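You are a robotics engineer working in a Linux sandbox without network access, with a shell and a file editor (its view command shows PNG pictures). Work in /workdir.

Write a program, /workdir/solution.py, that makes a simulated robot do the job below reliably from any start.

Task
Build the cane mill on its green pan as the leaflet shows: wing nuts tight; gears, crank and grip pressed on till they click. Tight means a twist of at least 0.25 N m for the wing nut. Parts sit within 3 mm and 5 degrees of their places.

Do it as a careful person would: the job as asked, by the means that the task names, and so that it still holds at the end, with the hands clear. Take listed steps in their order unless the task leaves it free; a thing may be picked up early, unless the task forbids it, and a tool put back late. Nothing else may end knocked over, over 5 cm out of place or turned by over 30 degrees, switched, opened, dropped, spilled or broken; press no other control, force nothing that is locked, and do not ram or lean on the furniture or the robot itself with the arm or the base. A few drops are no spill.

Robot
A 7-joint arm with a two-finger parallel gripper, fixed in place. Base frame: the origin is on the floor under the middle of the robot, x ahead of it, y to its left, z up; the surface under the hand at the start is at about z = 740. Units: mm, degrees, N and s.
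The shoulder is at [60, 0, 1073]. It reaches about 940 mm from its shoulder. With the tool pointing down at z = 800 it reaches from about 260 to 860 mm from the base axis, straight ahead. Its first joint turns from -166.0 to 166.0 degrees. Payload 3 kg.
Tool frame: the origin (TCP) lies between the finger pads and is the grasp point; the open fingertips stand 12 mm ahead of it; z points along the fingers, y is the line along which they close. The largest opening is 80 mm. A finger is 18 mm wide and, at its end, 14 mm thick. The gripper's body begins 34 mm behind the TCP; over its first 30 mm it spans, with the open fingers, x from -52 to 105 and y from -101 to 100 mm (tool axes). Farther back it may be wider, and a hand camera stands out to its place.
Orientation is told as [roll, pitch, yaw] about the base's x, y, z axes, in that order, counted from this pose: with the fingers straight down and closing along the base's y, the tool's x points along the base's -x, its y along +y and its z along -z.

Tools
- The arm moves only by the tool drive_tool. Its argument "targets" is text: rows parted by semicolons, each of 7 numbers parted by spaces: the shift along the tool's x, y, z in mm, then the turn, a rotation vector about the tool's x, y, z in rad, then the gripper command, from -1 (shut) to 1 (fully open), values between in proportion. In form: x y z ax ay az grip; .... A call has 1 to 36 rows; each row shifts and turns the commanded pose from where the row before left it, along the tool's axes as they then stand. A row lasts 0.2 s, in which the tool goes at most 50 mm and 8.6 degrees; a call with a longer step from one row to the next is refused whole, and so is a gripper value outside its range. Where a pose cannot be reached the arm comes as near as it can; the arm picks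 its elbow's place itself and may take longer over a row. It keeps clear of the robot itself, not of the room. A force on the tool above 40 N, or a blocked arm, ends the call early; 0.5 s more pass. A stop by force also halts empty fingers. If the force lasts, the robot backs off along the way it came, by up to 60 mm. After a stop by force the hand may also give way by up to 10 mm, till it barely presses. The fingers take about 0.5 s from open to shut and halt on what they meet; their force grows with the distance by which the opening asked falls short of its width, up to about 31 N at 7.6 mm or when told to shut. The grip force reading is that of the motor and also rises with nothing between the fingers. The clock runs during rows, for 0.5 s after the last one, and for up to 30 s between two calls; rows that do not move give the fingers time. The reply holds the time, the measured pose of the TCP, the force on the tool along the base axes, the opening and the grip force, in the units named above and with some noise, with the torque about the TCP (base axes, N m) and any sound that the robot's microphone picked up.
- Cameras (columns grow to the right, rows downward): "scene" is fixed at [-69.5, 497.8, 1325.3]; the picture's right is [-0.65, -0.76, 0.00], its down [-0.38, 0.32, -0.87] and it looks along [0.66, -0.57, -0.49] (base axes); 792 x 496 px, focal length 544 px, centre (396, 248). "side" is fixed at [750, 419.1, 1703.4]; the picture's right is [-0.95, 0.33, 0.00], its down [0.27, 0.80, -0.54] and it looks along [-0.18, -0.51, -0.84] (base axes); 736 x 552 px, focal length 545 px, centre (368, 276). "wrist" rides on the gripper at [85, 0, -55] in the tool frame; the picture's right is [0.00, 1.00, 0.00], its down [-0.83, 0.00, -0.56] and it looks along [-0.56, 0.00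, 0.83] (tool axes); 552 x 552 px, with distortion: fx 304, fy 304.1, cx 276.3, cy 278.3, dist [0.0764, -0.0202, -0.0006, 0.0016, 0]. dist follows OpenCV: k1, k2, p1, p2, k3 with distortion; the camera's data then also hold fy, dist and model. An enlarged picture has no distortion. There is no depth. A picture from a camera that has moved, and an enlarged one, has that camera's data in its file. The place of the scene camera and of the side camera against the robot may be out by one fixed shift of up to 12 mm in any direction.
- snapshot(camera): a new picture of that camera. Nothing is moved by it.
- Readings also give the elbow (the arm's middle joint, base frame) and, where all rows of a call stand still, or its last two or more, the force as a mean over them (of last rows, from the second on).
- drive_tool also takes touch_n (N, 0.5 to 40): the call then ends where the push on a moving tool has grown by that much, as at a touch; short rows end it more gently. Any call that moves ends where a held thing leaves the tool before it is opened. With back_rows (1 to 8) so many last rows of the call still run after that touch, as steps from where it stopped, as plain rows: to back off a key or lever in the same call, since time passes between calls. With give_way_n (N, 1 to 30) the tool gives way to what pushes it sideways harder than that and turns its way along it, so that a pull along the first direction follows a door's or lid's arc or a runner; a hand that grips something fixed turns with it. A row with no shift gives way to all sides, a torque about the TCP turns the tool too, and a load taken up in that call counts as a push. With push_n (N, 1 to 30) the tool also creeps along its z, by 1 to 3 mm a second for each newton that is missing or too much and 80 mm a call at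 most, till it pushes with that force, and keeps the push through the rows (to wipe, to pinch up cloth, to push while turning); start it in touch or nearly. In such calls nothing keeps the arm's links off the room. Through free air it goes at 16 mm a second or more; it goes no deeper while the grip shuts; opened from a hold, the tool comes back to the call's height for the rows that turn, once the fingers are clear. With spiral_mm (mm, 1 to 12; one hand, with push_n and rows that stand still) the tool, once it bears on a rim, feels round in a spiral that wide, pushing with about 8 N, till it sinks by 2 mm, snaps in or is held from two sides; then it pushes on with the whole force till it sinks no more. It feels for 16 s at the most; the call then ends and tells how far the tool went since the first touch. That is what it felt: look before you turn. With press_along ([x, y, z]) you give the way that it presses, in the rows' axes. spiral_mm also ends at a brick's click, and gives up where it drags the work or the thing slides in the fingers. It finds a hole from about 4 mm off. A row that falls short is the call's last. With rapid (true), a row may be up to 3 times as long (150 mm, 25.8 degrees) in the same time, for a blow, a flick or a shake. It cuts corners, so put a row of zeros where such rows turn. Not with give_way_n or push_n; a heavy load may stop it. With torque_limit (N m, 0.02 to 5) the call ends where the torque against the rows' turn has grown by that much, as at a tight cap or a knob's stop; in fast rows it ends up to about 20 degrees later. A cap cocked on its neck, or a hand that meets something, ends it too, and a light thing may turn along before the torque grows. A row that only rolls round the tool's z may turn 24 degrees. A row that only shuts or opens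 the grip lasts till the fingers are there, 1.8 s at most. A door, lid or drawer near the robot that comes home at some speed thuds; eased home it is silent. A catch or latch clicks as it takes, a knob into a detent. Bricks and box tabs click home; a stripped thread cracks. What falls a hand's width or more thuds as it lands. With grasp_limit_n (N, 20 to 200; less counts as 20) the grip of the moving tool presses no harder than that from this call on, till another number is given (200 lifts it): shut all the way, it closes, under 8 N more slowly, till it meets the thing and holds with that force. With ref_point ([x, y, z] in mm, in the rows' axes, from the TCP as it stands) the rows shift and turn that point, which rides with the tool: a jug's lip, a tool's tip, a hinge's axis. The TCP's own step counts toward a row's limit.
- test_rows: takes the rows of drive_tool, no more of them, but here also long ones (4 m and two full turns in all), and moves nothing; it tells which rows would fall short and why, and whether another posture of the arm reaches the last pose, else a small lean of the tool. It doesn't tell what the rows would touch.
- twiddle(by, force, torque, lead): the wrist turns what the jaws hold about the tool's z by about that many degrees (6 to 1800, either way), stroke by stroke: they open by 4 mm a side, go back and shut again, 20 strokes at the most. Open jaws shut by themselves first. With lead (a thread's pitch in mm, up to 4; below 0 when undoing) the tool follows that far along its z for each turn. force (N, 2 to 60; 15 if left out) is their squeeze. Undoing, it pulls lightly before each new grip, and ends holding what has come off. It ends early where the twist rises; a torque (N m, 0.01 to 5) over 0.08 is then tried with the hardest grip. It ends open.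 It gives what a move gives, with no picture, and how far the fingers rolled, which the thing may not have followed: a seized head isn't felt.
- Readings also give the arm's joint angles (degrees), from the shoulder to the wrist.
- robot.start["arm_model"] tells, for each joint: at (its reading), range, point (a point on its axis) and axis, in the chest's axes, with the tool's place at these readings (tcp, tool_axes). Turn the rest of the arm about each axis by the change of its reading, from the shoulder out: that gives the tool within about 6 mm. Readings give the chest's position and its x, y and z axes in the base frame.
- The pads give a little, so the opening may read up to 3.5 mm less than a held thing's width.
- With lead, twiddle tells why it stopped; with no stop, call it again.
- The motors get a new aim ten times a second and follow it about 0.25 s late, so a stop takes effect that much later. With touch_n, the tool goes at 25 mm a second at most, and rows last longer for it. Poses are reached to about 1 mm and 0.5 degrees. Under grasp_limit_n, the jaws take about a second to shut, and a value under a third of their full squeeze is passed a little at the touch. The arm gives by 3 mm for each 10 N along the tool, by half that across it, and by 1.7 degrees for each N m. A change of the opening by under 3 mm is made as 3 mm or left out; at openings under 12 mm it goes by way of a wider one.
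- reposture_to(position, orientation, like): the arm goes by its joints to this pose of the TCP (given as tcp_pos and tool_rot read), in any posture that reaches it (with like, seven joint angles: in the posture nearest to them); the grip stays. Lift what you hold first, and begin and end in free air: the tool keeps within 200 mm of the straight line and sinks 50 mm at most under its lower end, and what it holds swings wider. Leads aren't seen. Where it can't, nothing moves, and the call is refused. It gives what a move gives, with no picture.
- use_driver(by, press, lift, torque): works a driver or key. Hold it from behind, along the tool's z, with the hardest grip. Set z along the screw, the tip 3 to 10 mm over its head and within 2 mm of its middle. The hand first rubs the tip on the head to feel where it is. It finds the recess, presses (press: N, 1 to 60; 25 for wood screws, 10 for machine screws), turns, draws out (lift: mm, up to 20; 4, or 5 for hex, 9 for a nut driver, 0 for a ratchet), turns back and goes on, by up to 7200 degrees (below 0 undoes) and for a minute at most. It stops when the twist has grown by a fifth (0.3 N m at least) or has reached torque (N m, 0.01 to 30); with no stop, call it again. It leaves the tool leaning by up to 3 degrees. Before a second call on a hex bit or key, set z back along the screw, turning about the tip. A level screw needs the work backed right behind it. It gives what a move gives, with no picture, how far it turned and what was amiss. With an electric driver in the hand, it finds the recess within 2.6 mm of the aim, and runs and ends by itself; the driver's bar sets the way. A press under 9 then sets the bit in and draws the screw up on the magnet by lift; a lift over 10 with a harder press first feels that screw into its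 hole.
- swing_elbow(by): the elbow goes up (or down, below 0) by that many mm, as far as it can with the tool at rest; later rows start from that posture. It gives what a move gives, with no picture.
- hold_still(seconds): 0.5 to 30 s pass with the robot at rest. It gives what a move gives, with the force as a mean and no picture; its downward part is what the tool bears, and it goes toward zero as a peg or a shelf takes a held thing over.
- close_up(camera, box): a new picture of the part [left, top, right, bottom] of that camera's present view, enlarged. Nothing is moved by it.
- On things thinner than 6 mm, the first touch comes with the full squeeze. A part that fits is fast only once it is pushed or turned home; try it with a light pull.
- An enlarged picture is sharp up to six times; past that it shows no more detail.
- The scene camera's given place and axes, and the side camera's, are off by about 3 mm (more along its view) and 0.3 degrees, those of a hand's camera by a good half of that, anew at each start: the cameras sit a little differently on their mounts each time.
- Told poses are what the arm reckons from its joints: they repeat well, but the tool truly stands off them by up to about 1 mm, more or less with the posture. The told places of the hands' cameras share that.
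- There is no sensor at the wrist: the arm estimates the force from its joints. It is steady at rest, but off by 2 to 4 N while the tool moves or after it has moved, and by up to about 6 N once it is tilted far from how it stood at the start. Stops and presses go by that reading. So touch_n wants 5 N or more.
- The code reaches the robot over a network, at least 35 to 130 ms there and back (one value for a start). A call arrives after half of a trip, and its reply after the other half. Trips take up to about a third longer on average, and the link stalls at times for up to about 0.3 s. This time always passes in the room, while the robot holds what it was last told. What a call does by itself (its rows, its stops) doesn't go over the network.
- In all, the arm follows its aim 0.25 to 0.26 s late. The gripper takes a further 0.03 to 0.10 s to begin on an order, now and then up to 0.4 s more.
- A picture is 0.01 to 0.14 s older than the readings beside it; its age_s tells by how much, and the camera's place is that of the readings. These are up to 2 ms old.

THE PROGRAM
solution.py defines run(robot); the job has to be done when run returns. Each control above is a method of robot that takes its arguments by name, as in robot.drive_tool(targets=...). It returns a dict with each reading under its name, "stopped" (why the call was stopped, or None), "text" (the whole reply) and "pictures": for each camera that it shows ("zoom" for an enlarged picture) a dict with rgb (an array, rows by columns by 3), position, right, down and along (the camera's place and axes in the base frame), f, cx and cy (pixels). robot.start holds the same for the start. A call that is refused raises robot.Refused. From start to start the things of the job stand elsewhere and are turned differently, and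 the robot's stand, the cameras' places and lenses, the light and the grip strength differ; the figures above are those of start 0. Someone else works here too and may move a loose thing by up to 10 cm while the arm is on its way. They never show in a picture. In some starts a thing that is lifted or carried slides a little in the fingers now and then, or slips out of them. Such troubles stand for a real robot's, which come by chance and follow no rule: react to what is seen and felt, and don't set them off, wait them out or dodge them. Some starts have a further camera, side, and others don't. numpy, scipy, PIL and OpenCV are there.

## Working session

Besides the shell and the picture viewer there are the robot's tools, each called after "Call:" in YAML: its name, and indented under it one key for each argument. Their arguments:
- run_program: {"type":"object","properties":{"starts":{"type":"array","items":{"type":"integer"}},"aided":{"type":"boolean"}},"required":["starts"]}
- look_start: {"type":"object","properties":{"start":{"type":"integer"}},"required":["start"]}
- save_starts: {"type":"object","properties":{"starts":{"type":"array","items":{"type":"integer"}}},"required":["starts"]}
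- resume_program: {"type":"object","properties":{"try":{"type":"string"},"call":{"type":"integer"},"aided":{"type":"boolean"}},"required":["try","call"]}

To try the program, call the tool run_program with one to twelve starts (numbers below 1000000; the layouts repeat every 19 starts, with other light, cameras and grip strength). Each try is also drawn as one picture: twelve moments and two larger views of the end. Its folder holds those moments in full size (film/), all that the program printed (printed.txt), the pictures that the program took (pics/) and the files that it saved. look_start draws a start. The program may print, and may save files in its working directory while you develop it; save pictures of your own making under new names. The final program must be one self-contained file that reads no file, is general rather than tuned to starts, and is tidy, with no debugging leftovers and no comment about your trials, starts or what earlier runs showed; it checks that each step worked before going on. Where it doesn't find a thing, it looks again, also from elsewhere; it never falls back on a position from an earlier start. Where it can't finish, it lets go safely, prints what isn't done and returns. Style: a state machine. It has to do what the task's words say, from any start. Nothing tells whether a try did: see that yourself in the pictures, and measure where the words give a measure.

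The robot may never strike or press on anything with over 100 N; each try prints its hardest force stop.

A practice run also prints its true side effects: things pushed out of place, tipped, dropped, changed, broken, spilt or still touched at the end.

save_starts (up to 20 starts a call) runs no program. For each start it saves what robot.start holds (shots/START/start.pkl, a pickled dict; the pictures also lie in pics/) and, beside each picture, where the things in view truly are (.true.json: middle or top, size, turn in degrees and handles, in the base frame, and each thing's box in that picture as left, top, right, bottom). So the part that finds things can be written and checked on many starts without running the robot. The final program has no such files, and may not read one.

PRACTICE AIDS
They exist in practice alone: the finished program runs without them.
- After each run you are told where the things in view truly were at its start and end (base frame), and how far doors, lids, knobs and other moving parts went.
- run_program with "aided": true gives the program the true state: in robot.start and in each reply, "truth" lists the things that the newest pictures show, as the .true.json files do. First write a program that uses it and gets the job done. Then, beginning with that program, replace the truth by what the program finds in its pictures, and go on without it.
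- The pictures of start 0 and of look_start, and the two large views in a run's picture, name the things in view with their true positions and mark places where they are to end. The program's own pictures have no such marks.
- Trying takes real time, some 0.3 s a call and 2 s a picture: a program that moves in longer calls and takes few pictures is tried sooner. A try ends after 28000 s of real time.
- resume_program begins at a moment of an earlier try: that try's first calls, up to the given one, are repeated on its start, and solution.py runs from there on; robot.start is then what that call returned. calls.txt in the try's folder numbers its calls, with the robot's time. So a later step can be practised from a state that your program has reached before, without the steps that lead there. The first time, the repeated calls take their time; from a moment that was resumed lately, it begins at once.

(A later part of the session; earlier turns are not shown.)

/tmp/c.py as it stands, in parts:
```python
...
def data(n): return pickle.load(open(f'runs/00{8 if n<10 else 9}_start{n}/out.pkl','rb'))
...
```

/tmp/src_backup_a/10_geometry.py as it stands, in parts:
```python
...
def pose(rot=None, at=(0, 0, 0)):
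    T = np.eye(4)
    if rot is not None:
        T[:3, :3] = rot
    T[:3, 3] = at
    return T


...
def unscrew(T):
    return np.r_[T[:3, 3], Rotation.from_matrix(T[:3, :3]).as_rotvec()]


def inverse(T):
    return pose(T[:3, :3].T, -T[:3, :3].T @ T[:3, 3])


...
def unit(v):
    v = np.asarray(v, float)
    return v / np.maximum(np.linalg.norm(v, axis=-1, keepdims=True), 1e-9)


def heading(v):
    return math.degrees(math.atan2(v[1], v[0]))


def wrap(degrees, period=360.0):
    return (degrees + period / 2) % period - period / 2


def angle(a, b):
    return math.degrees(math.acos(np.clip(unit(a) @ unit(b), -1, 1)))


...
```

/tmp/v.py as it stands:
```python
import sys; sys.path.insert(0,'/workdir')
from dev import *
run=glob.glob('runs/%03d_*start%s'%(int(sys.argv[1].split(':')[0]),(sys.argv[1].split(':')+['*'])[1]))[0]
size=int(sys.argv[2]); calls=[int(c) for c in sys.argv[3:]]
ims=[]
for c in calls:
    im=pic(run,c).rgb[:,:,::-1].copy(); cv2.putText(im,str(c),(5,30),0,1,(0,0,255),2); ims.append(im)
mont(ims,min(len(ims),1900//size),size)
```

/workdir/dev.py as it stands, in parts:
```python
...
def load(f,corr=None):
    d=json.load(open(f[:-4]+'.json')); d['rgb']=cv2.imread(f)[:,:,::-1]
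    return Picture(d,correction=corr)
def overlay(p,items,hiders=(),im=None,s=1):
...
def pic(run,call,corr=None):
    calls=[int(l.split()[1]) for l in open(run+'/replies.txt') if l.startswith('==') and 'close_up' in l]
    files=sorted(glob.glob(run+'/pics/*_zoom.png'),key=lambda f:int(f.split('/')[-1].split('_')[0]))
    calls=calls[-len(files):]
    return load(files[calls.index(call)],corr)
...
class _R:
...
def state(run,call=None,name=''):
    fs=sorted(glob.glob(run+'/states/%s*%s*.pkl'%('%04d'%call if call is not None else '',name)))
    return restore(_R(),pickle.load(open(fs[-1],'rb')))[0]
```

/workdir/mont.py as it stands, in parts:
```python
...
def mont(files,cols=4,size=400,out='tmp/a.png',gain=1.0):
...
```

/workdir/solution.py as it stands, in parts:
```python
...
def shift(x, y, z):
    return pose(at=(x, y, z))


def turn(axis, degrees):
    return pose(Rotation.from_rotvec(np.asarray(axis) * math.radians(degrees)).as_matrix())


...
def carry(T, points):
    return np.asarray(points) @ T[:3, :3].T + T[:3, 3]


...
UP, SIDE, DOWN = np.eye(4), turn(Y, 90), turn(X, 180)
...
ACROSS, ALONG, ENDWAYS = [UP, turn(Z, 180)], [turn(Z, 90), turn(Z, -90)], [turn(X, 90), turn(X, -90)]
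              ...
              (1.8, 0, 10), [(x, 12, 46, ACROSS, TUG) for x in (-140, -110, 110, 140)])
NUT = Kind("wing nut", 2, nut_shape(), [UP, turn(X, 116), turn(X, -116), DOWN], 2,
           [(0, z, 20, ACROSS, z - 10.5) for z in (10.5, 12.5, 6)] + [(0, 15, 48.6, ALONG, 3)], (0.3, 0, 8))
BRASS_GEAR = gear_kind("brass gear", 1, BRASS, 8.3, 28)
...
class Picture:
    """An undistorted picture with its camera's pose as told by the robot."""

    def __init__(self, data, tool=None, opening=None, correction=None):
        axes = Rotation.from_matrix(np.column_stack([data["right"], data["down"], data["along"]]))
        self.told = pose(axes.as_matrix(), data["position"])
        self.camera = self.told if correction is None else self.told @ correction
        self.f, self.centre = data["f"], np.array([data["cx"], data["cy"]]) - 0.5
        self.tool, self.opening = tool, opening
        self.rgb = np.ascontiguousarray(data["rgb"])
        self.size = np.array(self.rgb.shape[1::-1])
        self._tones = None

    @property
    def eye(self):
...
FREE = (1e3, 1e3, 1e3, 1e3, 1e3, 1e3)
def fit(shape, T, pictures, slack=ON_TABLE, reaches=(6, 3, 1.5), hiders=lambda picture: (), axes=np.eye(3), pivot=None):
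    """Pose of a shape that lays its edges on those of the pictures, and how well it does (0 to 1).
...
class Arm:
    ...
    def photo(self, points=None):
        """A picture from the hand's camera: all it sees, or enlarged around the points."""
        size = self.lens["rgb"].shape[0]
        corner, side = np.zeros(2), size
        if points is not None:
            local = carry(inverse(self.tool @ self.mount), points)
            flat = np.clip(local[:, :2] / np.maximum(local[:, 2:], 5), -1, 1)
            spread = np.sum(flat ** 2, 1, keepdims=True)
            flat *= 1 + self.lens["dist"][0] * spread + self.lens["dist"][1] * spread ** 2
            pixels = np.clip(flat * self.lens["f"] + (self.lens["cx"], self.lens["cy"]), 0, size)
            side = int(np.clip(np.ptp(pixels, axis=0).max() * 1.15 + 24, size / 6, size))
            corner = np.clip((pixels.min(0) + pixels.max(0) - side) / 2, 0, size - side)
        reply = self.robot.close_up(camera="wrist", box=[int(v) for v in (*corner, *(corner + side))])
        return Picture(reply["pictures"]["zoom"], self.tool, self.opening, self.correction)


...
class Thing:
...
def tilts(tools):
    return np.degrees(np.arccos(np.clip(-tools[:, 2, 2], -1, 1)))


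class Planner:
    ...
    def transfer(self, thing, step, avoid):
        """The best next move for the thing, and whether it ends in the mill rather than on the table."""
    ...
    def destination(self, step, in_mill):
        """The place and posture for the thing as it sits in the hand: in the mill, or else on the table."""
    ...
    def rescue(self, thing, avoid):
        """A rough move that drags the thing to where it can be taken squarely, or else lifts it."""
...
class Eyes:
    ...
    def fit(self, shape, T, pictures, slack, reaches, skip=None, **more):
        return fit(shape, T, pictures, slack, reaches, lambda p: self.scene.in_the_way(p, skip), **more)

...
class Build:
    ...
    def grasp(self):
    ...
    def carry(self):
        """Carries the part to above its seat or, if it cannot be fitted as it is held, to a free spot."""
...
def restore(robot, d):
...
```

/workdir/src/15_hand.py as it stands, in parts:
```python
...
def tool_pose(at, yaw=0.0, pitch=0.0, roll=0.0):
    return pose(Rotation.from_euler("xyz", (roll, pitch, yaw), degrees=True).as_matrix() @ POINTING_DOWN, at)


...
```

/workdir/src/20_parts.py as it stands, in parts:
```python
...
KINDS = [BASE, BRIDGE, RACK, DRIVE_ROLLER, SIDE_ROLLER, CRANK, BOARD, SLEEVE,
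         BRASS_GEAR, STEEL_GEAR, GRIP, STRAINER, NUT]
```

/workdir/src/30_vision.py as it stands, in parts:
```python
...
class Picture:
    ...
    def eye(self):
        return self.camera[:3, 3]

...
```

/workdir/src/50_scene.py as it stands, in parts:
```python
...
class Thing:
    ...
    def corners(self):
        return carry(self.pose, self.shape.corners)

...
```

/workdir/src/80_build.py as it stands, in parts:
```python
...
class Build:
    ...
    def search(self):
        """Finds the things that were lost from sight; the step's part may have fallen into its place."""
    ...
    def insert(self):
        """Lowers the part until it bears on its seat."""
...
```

```bash
cd /workdir; cat > /tmp/m1.py <<'E'
import sys; sys.path.insert(0,'/tmp'); from c import *
import re
def series(run):
    txt=open(run+'/replies.txt').read().split('\n== ')
    files=sorted(glob.glob(run+'/pics/*_zoom.json'),key=lambda f:int(f.split('/')[-1].split('_')[0]))
    out=[];k=0;tool=None
    for t in txt:
        t=t.lstrip('= '); n=int(t.split()[0])
        m=re.search(r'tcp_pos: (\[.*?\])\ntool_rot: (\[.*?\])',t)
        if m: tool=tool_pose(eval(m[1]),*eval(m[2])[::-1]); last=t.split()[1]
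        if t.split()[1]=='close_up':
            d=json.load(open(files[k])); k+=1
            cam=pose(Rotation.from_matrix(np.column_stack([d['right'],d['down'],d['along']])).as_matrix(),d['position'])
            out.append((n,tool,cam,last))
    return out
if __name__=='__main__':
  for run in sys.argv[1:]:
    b=state(run,None,'begin_step'); S=series(run)
    D=np.array([unscrew(inverse(tool)@cam@inverse(b.arm.mount))*(1,1,1,57.3,57.3,57.3) for n,tool,cam,l in S])
    W=np.array([(cam[:3,3]-(tool@b.arm.mount)[:3,3]) for n,tool,cam,l in S])
    print(run,'tool frame mean',D.mean(0),'std',D.std(0),'world mean',W.mean(0),W.std(0), 'mount',b.arm.mount[:3,3])
    if len(sys.argv)==2:
      for (n,tool,cam,l),d,w in list(zip(S,D,W))[:200:5]: print(n,l,d,w,round(heading(-tool[:,0])))
E
python3 /tmp/m1.py runs/025_start4;  python3 /tmp/m1.py runs/025_start[367] runs/024_start* 
```

```text
runs/025_start4 tool frame mean [-0.13  0.31  0.45 -0.07  0.01  0.03] std [0.76 0.88 0.45 0.06 0.06 0.04] world mean [-0.7  -0.54 -0.39] [0.6  0.61 0.29] mount [ 86.2  -0.6 -55.9]
3 reposture_to [ 0.03 -0.23  0.04 -0.04 -0.01  0.01] [-0.06 -0.24 -0.05] 0
10 drive_tool [ 0.7  -0.44  0.42 -0.04  0.12 -0.01] [-0.62 -0.49 -0.12] 0
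15 drive_tool [ 0.7  -0.43  0.42 -0.04  0.12 -0.01] [-0.62 -0.49 -0.12] 0
20 drive_tool [ 0.7  -0.43  0.42 -0.04  0.12 -0.01] [-0.62 -0.49 -0.12] 0
29 reposture_to [ 0.55  0.34  0.74 -0.05  0.03  0.02] [-0.69 -0.22 -0.57] 44
36 reposture_to [-0.24 -0.69  0.12 -0.02 -0.02  0.02] [-0.08 -0.7  -0.2 ] -22
45 reposture_to [-0.46  1.82  0.61 -0.1   0.13 -0.01] [-1.6  -0.64 -0.68] 120
56 reposture_to [-0.4  -0.7   0.21 -0.1  -0.06  0.08] [-0.27 -0.63 -0.43] -35
65 reposture_to [ 0.06 -0.48  0.44 -0.08  0.02  0.05] [-0.24 -0.48 -0.33] 0
75 drive_tool [-0.34 -0.41 -0.15 -0.04  0.08 -0.04] [ 0.39 -0.5   0.3 ] 0
93 drive_tool [-1.95  2.43  0.24 -0.08 -0.04  0.11] [-2.77 -1.51 -0.3 ] 156
112 drive_tool [-1.31 -0.56 -0.09 -0.08 -0.09  0.02] [ 0.1  -1.37 -0.05] -59
128 drive_tool [-1.2  -0.5   0.13 -0.07 -0.05 -0.11] [-0.74 -0.84 -0.82] -90
147 drive_tool [-0.57 -0.27  0.1  -0.02 -0.04  0.01] [ 0.48 -0.35 -0.15] -10
163 drive_tool [ 0.13 -0.03  0.11 -0.02  0.02  0.07] [-0.14  0.03 -0.07] 13
178 reposture_to [ 0.35  1.6   0.73 -0.01  0.04  0.04] [-1.74  0.28 -0.37] 60
203 drive_tool [-1.94 -0.48 -0.32 -0.08 -0.09 -0.04] [ 0.46 -1.9   0.22] -58
222 drive_tool [-1.17 -0.32 -0.21 -0.05 -0.08 -0.  ] [ 0.28 -1.12  0.1 ] -58
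237 drive_tool [-0.39 -0.11  0.02 -0.08 -0.03  0.1 ] [ 0.36 -0.04 -0.03] 0
259 drive_tool [-1.56  2.05  0.01 -0.15 -0.03  0.03] [-2.21 -1.1   0.15] 154
282 drive_tool [-0.2   1.13  1.04 -0.15  0.02 -0.02] [-0.96 -0.04 -1.02] 90
298 drive_tool [ 0.97 -0.04  1.   -0.05 -0.05 -0.01] [-1.12 -0.76 -0.62] 30
318 reposture_to [-1.26  2.29  0.52 -0.12  0.05  0.01] [-2.27 -1.21  0.17] 150
340 reposture_to [-0.26  2.07  0.43 -0.11 -0.02 -0.03] [-1.63 -1.01 -0.52] 120
364 drive_tool [-2.7   0.6   0.83 -0.14 -0.    0.08] [-1.83 -2.11  0.74] -143
387 reposture_to [-1.81  1.39 -0.41 -0.22 -0.01  0.  ] [-0.89 -1.87 -0.68] -150
395 drive_tool [-0.48  1.65  0.47 -0.02  0.01  0.01] [-1.5  -0.7  -0.64] 120
403 reposture_to [ 0.07 -0.44  0.36 -0.02 -0.01  0.03] [-0.15 -0.42 -0.35] 0
414 reposture_to [-0.47 -0.82  0.26 -0.   -0.04 -0.01] [ 0.01 -0.91 -0.4 ] -22
424 reposture_to [-1.02 -0.63 -0.44 -0.05 -0.1   0.07] [-0.2  -1.08 -0.21] -70
437 reposture_to [ 0.4  -0.08  0.55 -0.   -0.02  0.  ] [-0.66 -0.08 -0.29] 0
445 drive_tool [-0.77  1.91  0.14 -0.11  0.09  0.12] [-1.61 -1.37 -0.47] 150
464 drive_tool [ 0.43 -0.13  0.28  0.14 -0.08  0.12] [-0.6   0.19 -0.26] -1
487 drive_tool [-1.57 -0.27  0.   -0.08 -0.03  0.02] [-0.13 -1.57 -0.05] -83
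517 drive_tool [-2.2  -0.44 -0.12 -0.09 -0.08  0.06] [-0.18 -2.16  0.  ] -83
547 drive_tool [-2.08 -0.26 -0.28 -0.09 -0.1   0.07] [ 0.01 -1.99  0.1 ] -83
561 reposture_to [-1.13 -0.82  0.27 -0.09 -0.01  0.  ] [ 0.12 -1.37 -0.5 ] -44
572 reposture_to [ 0.2   0.03  0.28 -0.07  0.05  0.01] [-0.17 -0.09 -0.17] 22
582 reposture_to [ 0.46  1.43  0.8  -0.04  0.04 -0.02] [-1.52 -0.21 -0.43] 70
591 reposture_to [ 0.41  0.41  0.76 -0.07  0.03  0.06] [-0.82 -0.04 -0.43] 35
runs/025_start3 tool frame mean [-0.53  0.52  0.56 -0.01  0.02  0.01] std [0.72 0.81 0.32 0.07 0.07 0.05] world mean [-0.86 -0.31 -0.52] [0.75 0.73 0.34] mount [ 86.1  -0.6 -56.1]
runs/025_start6 tool frame mean [ 0.64 -0.42  0.35 -0.07  0.03 -0.04] std [0.81 0.68 0.36 0.07 0.08 0.04] world mean [ 0.02  0.85 -0.12] [0.85 0.79 0.26] mount [ 84.5    0.95 -56.  ]
runs/025_start7 tool frame mean [ 0.45 -0.73  0.01  0.01  0.   -0.01] std [0.82 0.72 0.33 0.04 0.05 0.03] world mean [-0.07  0.72  0.11] [0.85 0.83 0.24] mount [ 84.8   1.2 -55.7]
runs/024_start0 tool frame mean [0.11 0.32 0.15 0.04 0.02 0.  ] std [0.62 0.63 0.3  0.06 0.06 0.1 ] world mean [-0.51 -0.59 -0.  ] [0.47 0.45 0.22] mount [ 85.3   -0.5  -55.55]
runs/024_start1 tool frame mean [ 0.94  0.41 -0.09  0.06 -0.04  0.02] std [0.7  0.83 0.32 0.07 0.07 0.05] world mean [ 0.82 -0.43  0.24] [0.91 0.92 0.37] mount [ 84.   -0.6 -55.7]
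runs/024_start11 tool frame mean [ 0.79 -0.61 -0.    0.09 -0.08  0.01] std [0.75 0.81 0.31 0.09 0.09 0.05] world mean [0.97 0.12 0.18] [0.76 0.88 0.38] mount [ 84.1    0.45 -55.7 ]
runs/024_start2 tool frame mean [-0.49  0.19  0.13 -0.04 -0.02 -0.03] std [0.94 0.8  0.33 0.07 0.06 0.04] world mean [-0.65 -0.61 -0.14] [0.66 0.67 0.29] mount [ 85.9  -0.5 -55.8]
```

```bash
cd /workdir; cat > /tmp/m2.py <<'E'
import sys; sys.path.insert(0,'/tmp'); from m1 import *
for run in sys.argv[1:]:
    b=state(run,None,'begin_step'); S=series(run)
    A=np.vstack([np.hstack([t[:3,:3],np.eye(3)]) for n,t,c,l in S]); y=np.concatenate([c[:3,3]-t[:3,3] for n,t,c,l in S])
    x=np.linalg.lstsq(A,y,rcond=None)[0]; r=(y-A@x).reshape(-1,3)
    M0=b.arm.mount
    y2=np.concatenate([unscrew(c@inverse(t@M0))[3:]*57.3 for n,t,c,l in S]); x2=np.linalg.lstsq(A,y2,rcond=None)[0]; r2=(y2-A@x2).reshape(-1,3)
    print(run,'m',x[:3],'w',x[3:],'res',r.std(0),'| rot tool',x2[:3],'world',x2[3:],'res',r2.std(0))
    print('      corr',unscrew(b.arm.correction)*(1,1,1,57.3,57.3,57.3),' true mount by calibration',(M0@b.arm.correction)[:3,3],' m+corr',x[:3]+M0[:3,:3]@b.arm.correction[:3,3], Rotation.from_matrix((M0@b.arm.correction)[:3,:3]).as_euler('xyz',degrees=True), Rotation.from_matrix(M0[:3,:3]).as_euler('xyz',degrees=True))
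E
python3 /tmp/m2.py runs/025_start* runs/024_start* 
```

```text
runs/025_start3 m [ 85.07   0.   -54.84] w [-1.02 -0.56  0.84] res [0.2  0.24 0.22] | rot tool [-0.01  0.04  0.01] world [ 0.   -0.09 -0.  ] res [0.04 0.04 0.04]
      corr [-1.25  0.9   1.28  0.08 -0.08  0.09]  true mount by calibration [ 84.64  -1.84 -55.55]  m+corr [ 83.6   -1.24 -54.3 ] [-34.18  -0.03  90.1 ] [-34.26  -0.01  89.98]
runs/025_start4 m [ 85.13   0.02 -55.05] w [-0.94 -0.99  0.78] res [0.22 0.26 0.21] | rot tool [-0.1   0.    0.02] world [-0.06 -0.01 -0.  ] res [0.05 0.05 0.04]
      corr [-0.68  1.19 -2.04 -0.03 -0.14 -0.02]  true mount by calibration [ 86.37  -1.27 -58.25]  m+corr [ 85.29  -0.65 -57.4 ] [-34.24  -0.23  90.03] [-34.21  -0.1   89.96]
runs/025_start6 m [ 85.04  -0.01 -54.95] w [0.32 1.14 0.78] res [0.18 0.16 0.19] | rot tool [-0.1   0.05 -0.02] world [-0.08 -0.06  0.03] res [0.04 0.05 0.03]
      corr [ 0.8  -0.58  3.96  0.04  0.03  0.02]  true mount by calibration [ 82.75   1.74 -52.4 ]  m+corr [ 83.29   0.78 -51.35] [-34.23  -0.07  90.01] [-34.27  -0.1   90.01]
runs/025_start7 m [ 85.02  -0.01 -54.91] w [0.29 1.14 0.81] res [0.24 0.2  0.2 ] | rot tool [ 0.01 -0.    0.03] world [0.02 0.01 0.05] res [0.04 0.04 0.03]
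      corr [ 0.78 -1.59  0.29 -0.1   0.19  0.03]  true mount by calibration [ 85.95   1.98 -54.57]  m+corr [ 86.17   0.77 -53.78] [-34.31   0.19  89.89] [-34.21   0.02  89.97]
runs/024_start0 m [ 85.08   0.03 -54.84] w [-0.49 -0.72  0.7 ] res [0.22 0.26 0.21] | rot tool [ 0.05  0.02 -0.  ] world [ 0.05  0.01 -0.01] res [0.05 0.04 0.1 ]
      corr [-0.47 -0.64  1.01  0.07  0.05  0.04]  true mount by calibration [ 85.26  -0.97 -54.36]  m+corr [ 85.04  -0.45 -53.64] [-34.17   0.11  90.02] [-34.24   0.05  90.02]
runs/024_start1 m [ 85.07  -0.03 -54.99] w [ 1.04 -0.57  0.72] res [0.2  0.21 0.19] | rot tool [ 0.06 -0.06  0.04] world [0.02 0.08 0.02] res [0.04 0.04 0.05]
      corr [-0.3  -1.86 -0.42 -0.08 -0.08 -0.03]  true mount by calibration [ 85.77  -0.9  -55.01]  m+corr [ 86.85  -0.33 -54.3 ] [-34.24  -0.02  89.98] [-34.16   0.06  89.96]
runs/024_start11 m [ 85.04   0.01 -54.92] w [1.05 0.32 0.73] res [0.21 0.22 0.24] | rot tool [ 0.09 -0.09  0.06] world [0.05 0.07 0.06] res [0.07 0.06 0.05]
      corr [ 0.33 -0.98 -1.13  0.07 -0.02 -0.  ]  true mount by calibration [ 85.54   0.78 -56.08]  m+corr [ 86.49   0.34 -55.3 ] [-34.06   0.06  89.95] [-34.13   0.08  89.94]
runs/024_start2 m [ 85.1    0.02 -55.01] w [-0.95 -0.7   0.74] res [0.4  0.27 0.22] | rot tool [-0.05 -0.03 -0.04] world [-0.02  0.05 -0.01] res [0.06 0.05 0.05]
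      corr [ 0.01 -1.01 -0.54  0.12 -0.12 -0.07]  true mount by calibration [ 87.04  -0.49 -55.68]  m+corr [ 86.24   0.03 -54.89] [-34.06  -0.2   90.04] [-34.18  -0.06  90.03]
```

```bash
cd /workdir; awk -F'[][ ]' '$2>=384 && $2<=445' runs/025_start4/log.txt | grep -v posture | cut -c1-160; python3 - <<'E'
import pickle
f=open('/workdir/runs/025_start4/truth.pkl','rb'); 
try:
  while 1:
    n,t=pickle.load(f)
    if 384<n<445:
        print(n,[(x['name'],x.get('centre'),x.get('tilt'),x.get('size')) for x in (t if isinstance(t,list) else t.get('things',t)) if x['name']=='wing nut'])
except EOFError: pass
E
```

```text
[384 588s] STATE search wing nut
[388 592s]   recognise wing nut 0.58 0.18 [260. 191. 750.] 0.96
[389 592s]   recognise wing nut 0.48 0.32 [462. 345. 752.] 1.0
[389 592s]   doubt 5 [249.3 196.6 755.5]
[393 600s]   recognise wing nut 0.68 0.38 [463. 343. 750.] 1.0
[393 600s]   doubt 5 [461.7 339.7 755.5]
[396 603s]   recognise wing nut 0.47 0.28 [461. 343. 752.] 1.0
[396 603s]   doubt 5 [795.3 121.5 755.5]
[398 607s]   left steel gear [775.9  32.  752.9]
[399 607s]   recognise steel gear 1.33 0.83 [807. 115. 753.] 1.0
[400 607s]   recognise wing nut 0.71 0.27 [908. -81. 750.] 0.56
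[404 615s]   recognise wing nut 0.67 0.37 [464. 342. 750.] 1.0
[411 628s]   recognise wing nut 0.78 0.51 [463. 347. 750.] 1.0
[418 638s]   recognise wing nut 0.78 0.5 [462. 346. 752.] 1.0
[418 638s]   doubt 5 [460.1 338.9 755.5]
[421 642s]   recognise wing nut 0.49 0.31 [459. 342. 752.] 1.0
[428 659s]   recognise wing nut 0.72 0.46 [464. 347. 750.] 1.0
[438 675s]   recognise wing nut 0.67 0.37 [464. 343. 750.] 1.0
[438 675s]   doubt 5 [451.3 347.7 755.5]
[442 680s]   recognise wing nut 0.48 0.29 [460. 343. 752.] 1.0
[442 680s]   doubt 5 [847.  261.4 755.5]
[445 686s]   recognise wing nut 0.54 0.32 [893. -34. 752.] 0.57
[445 686s] missing ['wing nut']
[445 686s] STATE choose wing nut
387 [('wing nut', [563.0, 627.0, 751.0], 0, [48.0, 20.0, 23.0]), ('wing nut', [464.0, 349.0, 748.0], 126, [48.0, 20.0, 23.0])]
388 [('wing nut', [563.0, 627.0, 751.0], 0, [48.0, 20.0, 23.0]), ('wing nut', [464.0, 349.0, 748.0], 126, [48.0, 20.0, 23.0])]
389 [('wing nut', [563.0, 627.0, 751.0], 0, [48.0, 20.0, 23.0]), ('wing nut', [464.0, 349.0, 748.0], 126, [48.0, 20.0, 23.0])]
392 [('wing nut', [563.0, 627.0, 751.0], 0, [48.0, 20.0, 23.0]), ('wing nut', [464.0, 349.0, 748.0], 126, [48.0, 20.0, 23.0])]
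393 [('wing nut', [563.0, 627.0, 751.0], 0, [48.0, 20.0, 23.0]), ('wing nut', [464.0, 349.0, 748.0], 126, [48.0, 20.0, 23.0])]
395 [('wing nut', [563.0, 627.0, 751.0], 0, [48.0, 20.0, 23.0]), ('wing nut', [464.0, 349.0, 748.0], 126, [48.0, 20.0, 23.0])]
396 [('wing nut', [563.0, 627.0, 751.0], 0, [48.0, 20.0, 23.0]), ('wing nut', [464.0, 349.0, 748.0], 126, [48.0, 20.0, 23.0])]
398 [('wing nut', [563.0, 627.0, 751.0], 0, [48.0, 20.0, 23.0]), ('wing nut', [464.0, 349.0, 748.0], 126, [48.0, 20.0, 23.0])]
399 [('wing nut', [563.0, 627.0, 751.0], 0, [48.0, 20.0, 23.0]), ('wing nut', [464.0, 349.0, 748.0], 126, [48.0, 20.0, 23.0])]
400 [('wing nut', [563.0, 627.0, 751.0], 0, [48.0, 20.0, 23.0]), ('wing nut', [464.0, 349.0, 748.0], 126, [48.0, 20.0, 23.0])]
403 [('wing nut', [563.0, 627.0, 751.0], 0, [48.0, 20.0, 23.0]), ('wing nut', [464.0, 349.0, 748.0], 126, [48.0, 20.0, 23.0])]
404 [('wing nut', [563.0, 627.0, 751.0], 0, [48.0, 20.0, 23.0]), ('wing nut', [464.0, 349.0, 748.0], 126, [48.0, 20.0, 23.0])]
407 [('wing nut', [563.0, 627.0, 751.0], 0, [48.0, 20.0, 23.0]), ('wing nut', [464.0, 349.0, 748.0], 126, [48.0, 20.0, 23.0])]
410 [('wing nut', [563.0, 627.0, 751.0], 0, [48.0, 20.0, 23.0]), ('wing nut', [464.0, 349.0, 748.0], 126, [48.0, 20.0, 23.0])]
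411 [('wing nut', [563.0, 627.0, 751.0], 0, [48.0, 20.0, 23.0]), ('wing nut', [464.0, 349.0, 748.0], 126, [48.0, 20.0, 23.0])]
414 [('wing nut', [563.0, 627.0, 751.0], 0, [48.0, 20.0, 23.0]), ('wing nut', [464.0, 349.0, 748.0], 126, [48.0, 20.0, 23.0])]
417 [('wing nut', [563.0, 627.0, 751.0], 0, [48.0, 20.0, 23.0]), ('wing nut', [464.0, 349.0, 748.0], 126, [48.0, 20.0, 23.0])]
418 [('wing nut', [563.0, 627.0, 751.0], 0, [48.0, 20.0, 23.0]), ('wing nut', [464.0, 349.0, 748.0], 126, [48.0, 20.0, 23.0])]
420 [('wing nut', [563.0, 627.0, 751.0], 0, [48.0, 20.0, 23.0]), ('wing nut', [464.0, 349.0, 748.0], 126, [48.0, 20.0, 23.0])]
421 [('wing nut', [563.0, 627.0, 751.0], 0, [48.0, 20.0, 23.0]), ('wing nut', [464.0, 349.0, 748.0], 126, [48.0, 20.0, 23.0])]
424 [('wing nut', [563.0, 627.0, 751.0], 0, [48.0, 20.0, 23.0]), ('wing nut', [464.0, 349.0, 748.0], 126, [48.0, 20.0, 23.0])]
427 [('wing nut', [563.0, 627.0, 751.0], 0, [48.0, 20.0, 23.0]), ('wing nut', [464.0, 349.0, 748.0], 126, [48.0, 20.0, 23.0])]
428 [('wing nut', [563.0, 627.0, 751.0], 0, [48.0, 20.0, 23.0]), ('wing nut', [464.0, 349.0, 748.0], 126, [48.0, 20.0, 23.0])]
431 [('wing nut', [563.0, 627.0, 751.0], 0, [48.0, 20.0, 23.0]), ('wing nut', [464.0, 349.0, 748.0], 126, [48.0, 20.0, 23.0])]
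434 [('wing nut', [563.0, 627.0, 751.0], 0, [48.0, 20.0, 23.0]), ('wing nut', [464.0, 349.0, 748.0], 126, [48.0, 20.0, 23.0])]
437 [('wing nut', [563.0, 627.0, 751.0], 0, [48.0, 20.0, 23.0]), ('wing nut', [464.0, 349.0, 748.0], 126, [48.0, 20.0, 23.0])]
438 [('wing nut', [563.0, 627.0, 751.0], 0, [48.0, 20.0, 23.0]), ('wing nut', [464.0, 349.0, 748.0], 126, [48.0, 20.0, 23.0])]
441 [('wing nut', [563.0, 627.0, 751.0], 0, [48.0, 20.0, 23.0]), ('wing nut', [464.0, 349.0, 748.0], 126, [48.0, 20.0, 23.0])]
442 [('wing nut', [563.0, 627.0, 751.0], 0, [48.0, 20.0, 23.0]), ('wing nut', [464.0, 349.0, 748.0], 126, [48.0, 20.0, 23.0])]
444 [('wing nut', [563.0, 627.0, 751.0], 0, [48.0, 20.0, 23.0]), ('wing nut', [464.0, 349.0, 748.0], 126, [48.0, 20.0, 23.0])]
```

```bash
cd /workdir; python3 /tmp/v.py 25:4 460 389 393 396 404 411 418 442 428; sed -n 1,20p mont.py
```

```text
import cv2,sys,glob,numpy as np
def mont(files,cols=4,size=400,out='tmp/a.png',gain=1.0):
    ims=[]
    for f in files:
        im=cv2.imread(f) if isinstance(f,str) else f
        h,w=im.shape[:2]; s=size/max(h,w)
        im=cv2.resize(im,(int(round(w*s)),int(round(h*s))),interpolation=cv2.INTER_AREA if s<1 else cv2.INTER_CUBIC)
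        im=np.clip(im*gain,0,255).astype(np.uint8)
        if isinstance(f,str): cv2.putText(im,f.split('/')[-1][:-4],(4,16),0,.5,(0,0,255),1)
        ims.append(im)
    H=max(i.shape[0] for i in ims); W=max(i.shape[1] for i in ims)
    ims=[cv2.copyMakeBorder(i,0,H-i.shape[0],0,W-i.shape[1],0) for i in ims]
    while len(ims)%cols: ims.append(np.zeros_like(ims[0]))
    cv2.imwrite(out,np.vstack([np.hstack(ims[k:k+cols]) for k in range(0,len(ims),cols)]))
if __name__=='__main__':
    mont(sys.argv[3:],int(sys.argv[1]),int(sys.argv[2]))
```

View /workdir/tmp/a.png

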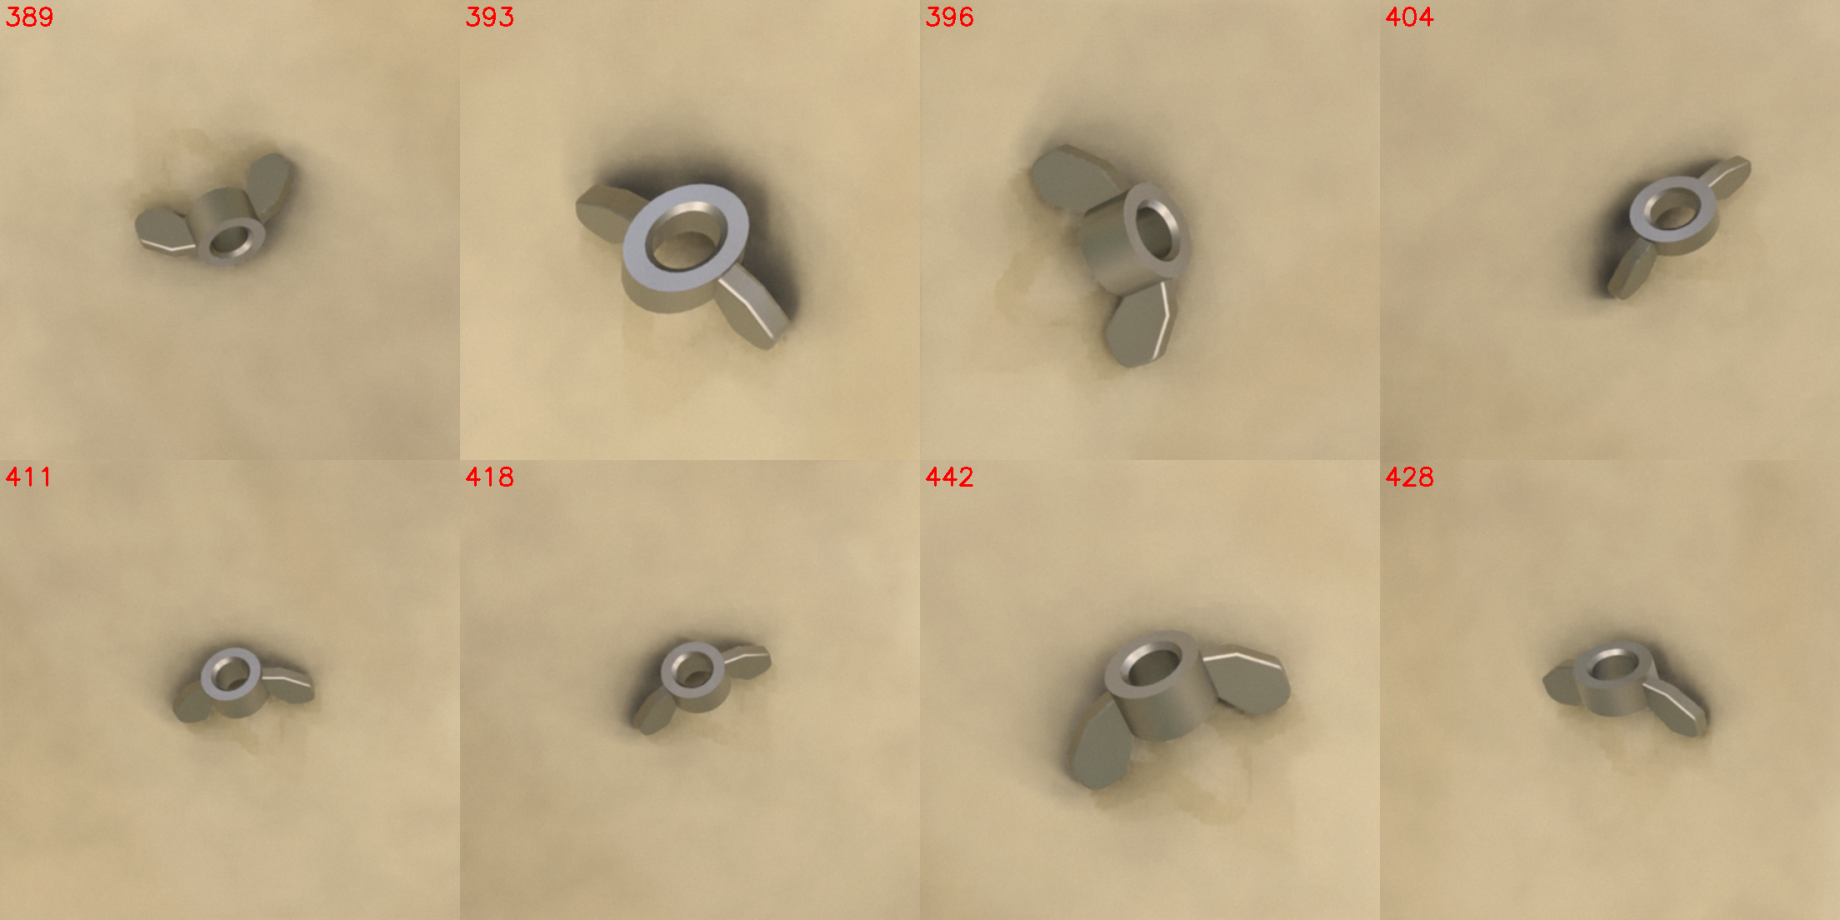

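```bash
cd /workdir; cat > /tmp/hull.py <<'E'
import sys; sys.path.insert(0,'/tmp'); from c import *
from scipy.spatial import ConvexHull
from scipy.optimize import minimize
rng=np.random.default_rng(0)
for k in KINDS:
    if not k.pinches: continue
    P=k.shape.corners[ConvexHull(k.shape.corners).vertices]-k.centre
    N=3000; U=unit(rng.normal(size=(N,3)))
    h=lambda U:-(U@P.T).min(1)
    H=h(U)
    for step in (0.06,)*60+(0.02,)*30+(0.005,)*30:
        for _ in range(3):
            V=unit(U+step*rng.normal(size=U.shape)); G=h(V); b=G<H; U[b]=V[b]; H[b]=G[b]
    tilt=np.degrees(np.arccos(U[:,2])); az=np.degrees(np.arctan2(U[:,1],U[:,0]))
    if not k.fold or k.fold==11: az*=0
    elif k.fold==2: az=np.abs(wrap(az,180))
    else: az=np.abs(az)
    az[(tilt<2)|(tilt>178)]=0
    C=collections.Counter(zip(np.round(tilt/2)*2,np.round(az/6)*6))
    print(k.name,[(int(a),int(b),round(100*c/N)) for (a,b),c in C.most_common(9) if c>8],' mine',[(round(angle(R[2,:3],Z)),round(heading(R[2,:3]))) for R in k.rests])
E
python3 /tmp/hull.py
```

```text
bridge [(0, 0, 27), (180, 0, 25), (90, 90, 16), (88, 90, 1), (92, 90, 1), (26, 90, 1), (120, 90, 1), (168, 90, 1), (112, 90, 1)]  mine [(0, 0), (180, 90), (90, 90), (90, -90)]
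drive roller [(90, 0, 100)]  mine [(0, 0), (90, 180)]
side roller [(90, 0, 100)]  mine [(0, 0), (90, 180)]
crank [(90, 90, 51), (0, 0, 23), (170, 6, 4), (170, 12, 2), (170, 0, 1), (170, 18, 1), (170, 24, 1), (98, 96, 1), (94, 96, 1)]  mine [(0, 0), (90, 93), (90, -93)]
sleeve [(90, 0, 97), (180, 0, 2), (0, 0, 1)]  mine [(0, 0), (90, 180)]
brass gear [(134, 0, 53), (0, 0, 36), (180, 0, 8), (136, 0, 3)]  mine [(0, 0), (180, 90), (133, 180), (90, 180)]
steel gear [(180, 0, 64), (0, 0, 36)]  mine [(0, 0), (180, 90), (133, 180), (90, 180)]
grip [(88, 0, 94), (0, 0, 3), (180, 0, 2)]  mine [(0, 0), (88, 180), (180, 90)]
strainer [(90, 0, 57), (0, 0, 28), (180, 0, 15)]  mine [(0, 0), (90, 180), (180, 90)]
wing nut [(0, 0, 31), (90, 72, 29), (128, 90, 19), (90, 84, 18), (180, 0, 2)]  mine [(0, 0), (116, 90), (116, -90), (180, 90)]
```

```bash
cd /workdir; cat > /tmp/e1.py <<'E'
import sys; sys.path.insert(0,'/tmp'); from ed import *
sub(30,'''    """An undistorted picture with its camera's pose as told by the robot."""

    def __init__(self, data, tool=None, opening=None, correction=None):
        axes = Rotation.from_matrix(np.column_stack([data["right"], data["down"], data["along"]]))
        self.told = pose(axes.as_matrix(), data["position"])
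        self.camera''','''    """An undistorted picture with its camera's pose as told by the robot, and as corrected."""

    def __init__(self, data, tool=None, opening=None, correction=None):
        axes = Rotation.from_matrix(np.column_stack([data["right"], data["down"], data["along"]]))
        self.told = pose(axes.as_matrix(), data["position"])
        self.camera''')
sub(40,'''        """A picture from the hand's camera: all it sees, or enlarged around the points."""
''','''        """A picture from the hand's camera: all it sees, or enlarged around the points.

        The camera's place is reckoned from the tool's, so that what is seen and where the hand goes agree.
        """
''')
sub(40,'''        return Picture(reply["pictures"]["zoom"], self.tool, self.opening, self.correction)''',
'''        data = dict(reply["pictures"]["zoom"], position=(self.tool @ self.mount)[:3, 3])
        return Picture(data, self.tool, self.opening, self.correction)''')
sub(20,'''[UP, turn(X, 116), turn(X, -116), DOWN], 2,
           [(0, z, 20, ACROSS, z - 10.5) for z in (10.5, 12.5, 6)] + [(0, 15, 48.6, ALONG, 3)], (0.3, 0, 8))''',
'''[UP, turn(X, 127), *[turn(X, 90) @ turn(Z, a) for a in (0, 17, -17)], DOWN], 2,
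           [(0, z, 20, ACROSS, abs(z - 10.5)) for z in (10.5, 12.5, 6)]
           + [(0, z, 48.6, ALONG, 6 - z / 5) for z in (15, 11, 8)], (0.3, 0, 8))''')
E
python3 /tmp/e1.py; cat >> dev.py <<'E'
import re as _re
def reply_tool(run,call):
    best=None
    for t in open(run+'/replies.txt').read().split('\n== '):
        t=t.lstrip('= ')
        if int(t.split()[0])>=call: break
        m=_re.search(r'tcp_pos: (\[.*?\])\ntool_rot: (\[.*?\])',t)
        if m: best=(eval(m[1]),eval(m[2]),float(_re.search(r'grip_width: ([\d.]+)',t)[1]))
    return tool_pose(best[0],*best[1][::-1]),best[2]
def shot(run,call,b):
    """the picture as the program had it"""
    p=pic(run,call,b.arm.correction); p.tool,p.opening=reply_tool(run,call)
    if 'position=(self.tool' in open(run+'/solution.py').read():
        p.told[:3,3]=(p.tool@b.arm.mount)[:3,3]; p.camera=p.told@b.arm.correction
    return p
def before(run,call):
    fs=[f for f in sorted(glob.glob(run+'/states/*.pkl')) if int(f.split('/')[-1][:4])<call]
    return restore(_R(),pickle.load(open(fs[-1],'rb')))[0]
def truth(run,call):
    f=open(run+'/truth.pkl','rb'); out=None
    try:
        while 1:
            n,t=pickle.load(f)
            if n>call: break
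            out=t
    except EOFError: pass
    return out if isinstance(out,list) else out.get('things',out)
E
cat > /tmp/n1.py <<'E'
import sys; sys.path.insert(0,'/tmp'); from c import *
run='runs/025_start4'
b=before(run,385)
ps=[shot(run,c,b) for c in (393,396,442,411)]
best=max((fit(NUT.shape,shift(464,349,b.scene.floor)@turn(Z,y)@NUT.rests[1],ps,FREE,(5,3,1.5)) for y in range(0,360,20)),key=lambda f:f[1])
T=best[0]; print(best[1],angle(T[:3,2],Z),T[2,:3],carry(T,NUT.shape.corners)[:,2].min()-b.scene.floor)
mont([overlay(p,[(NUT.shape,T)]) for p in ps],4,460)
for R in [None]+NUT.rests[1:]:
    th=Thing(NUT,T if R is None else shift(464,349,b.scene.floor)@turn(Z,40)@R); b.scene.things.append(th); b.step.detours=0
    t=time.time(); m,inm=b.planner.transfer(th,b.step,[]); 
    if not m: m=b.planner.rescue(th,[]); inm='rescue'
    print(round(angle(th.pose[:3,2],Z)),inm,m and (round(m.cost,1),m.grasp[:3,3],m.width,tilts((th.pose@m.grasp)[None]),m.drag is not None),round(time.time()-t,1))
    if m:
        b.scene.held=th; b.scene.in_hand=inverse(m.grasp)@m.slew; b.arm.opening=m.width
        for mill in (True,False):
            d=b.planner.destination(b.step,mill); print('   ',mill,d and (round(angle(d[0][:3,2],Z)),tilts((d[0]@inverse(b.scene.in_hand))[None])))
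        b.scene.held=None
    b.scene.things.remove(th)
E
python3 /tmp/n1.py
```

```text
0.6438014795155285 126.3880957915665 [-0.    0.81 -0.59] 0.15090743995756384
126 False (np.float64(16.9), array([0. , 2.6, 6.5]), np.float64(48.6), array([6.39]), False) 0.9
    True None
    False (90, array([30.]))
127 False (np.float64(16.8), array([0. , 2.6, 6.5]), np.float64(48.6), array([7.]), False) 0.2
    True None
    False (90, array([30.]))
90 True (np.float64(8.4), array([ 0.,  3., 15.]), np.float64(48.6), array([0.]), False) 0.1
    True (0, array([90.]))
    False (90, array([0.]))
90 rescue None 0.2
90 rescue None 0.0
180 False (np.float64(24.5), array([ 0., -0.,  8.]), np.float64(48.6), array([0.]), False) 0.6
    True None
    False (157, array([23.]))
```

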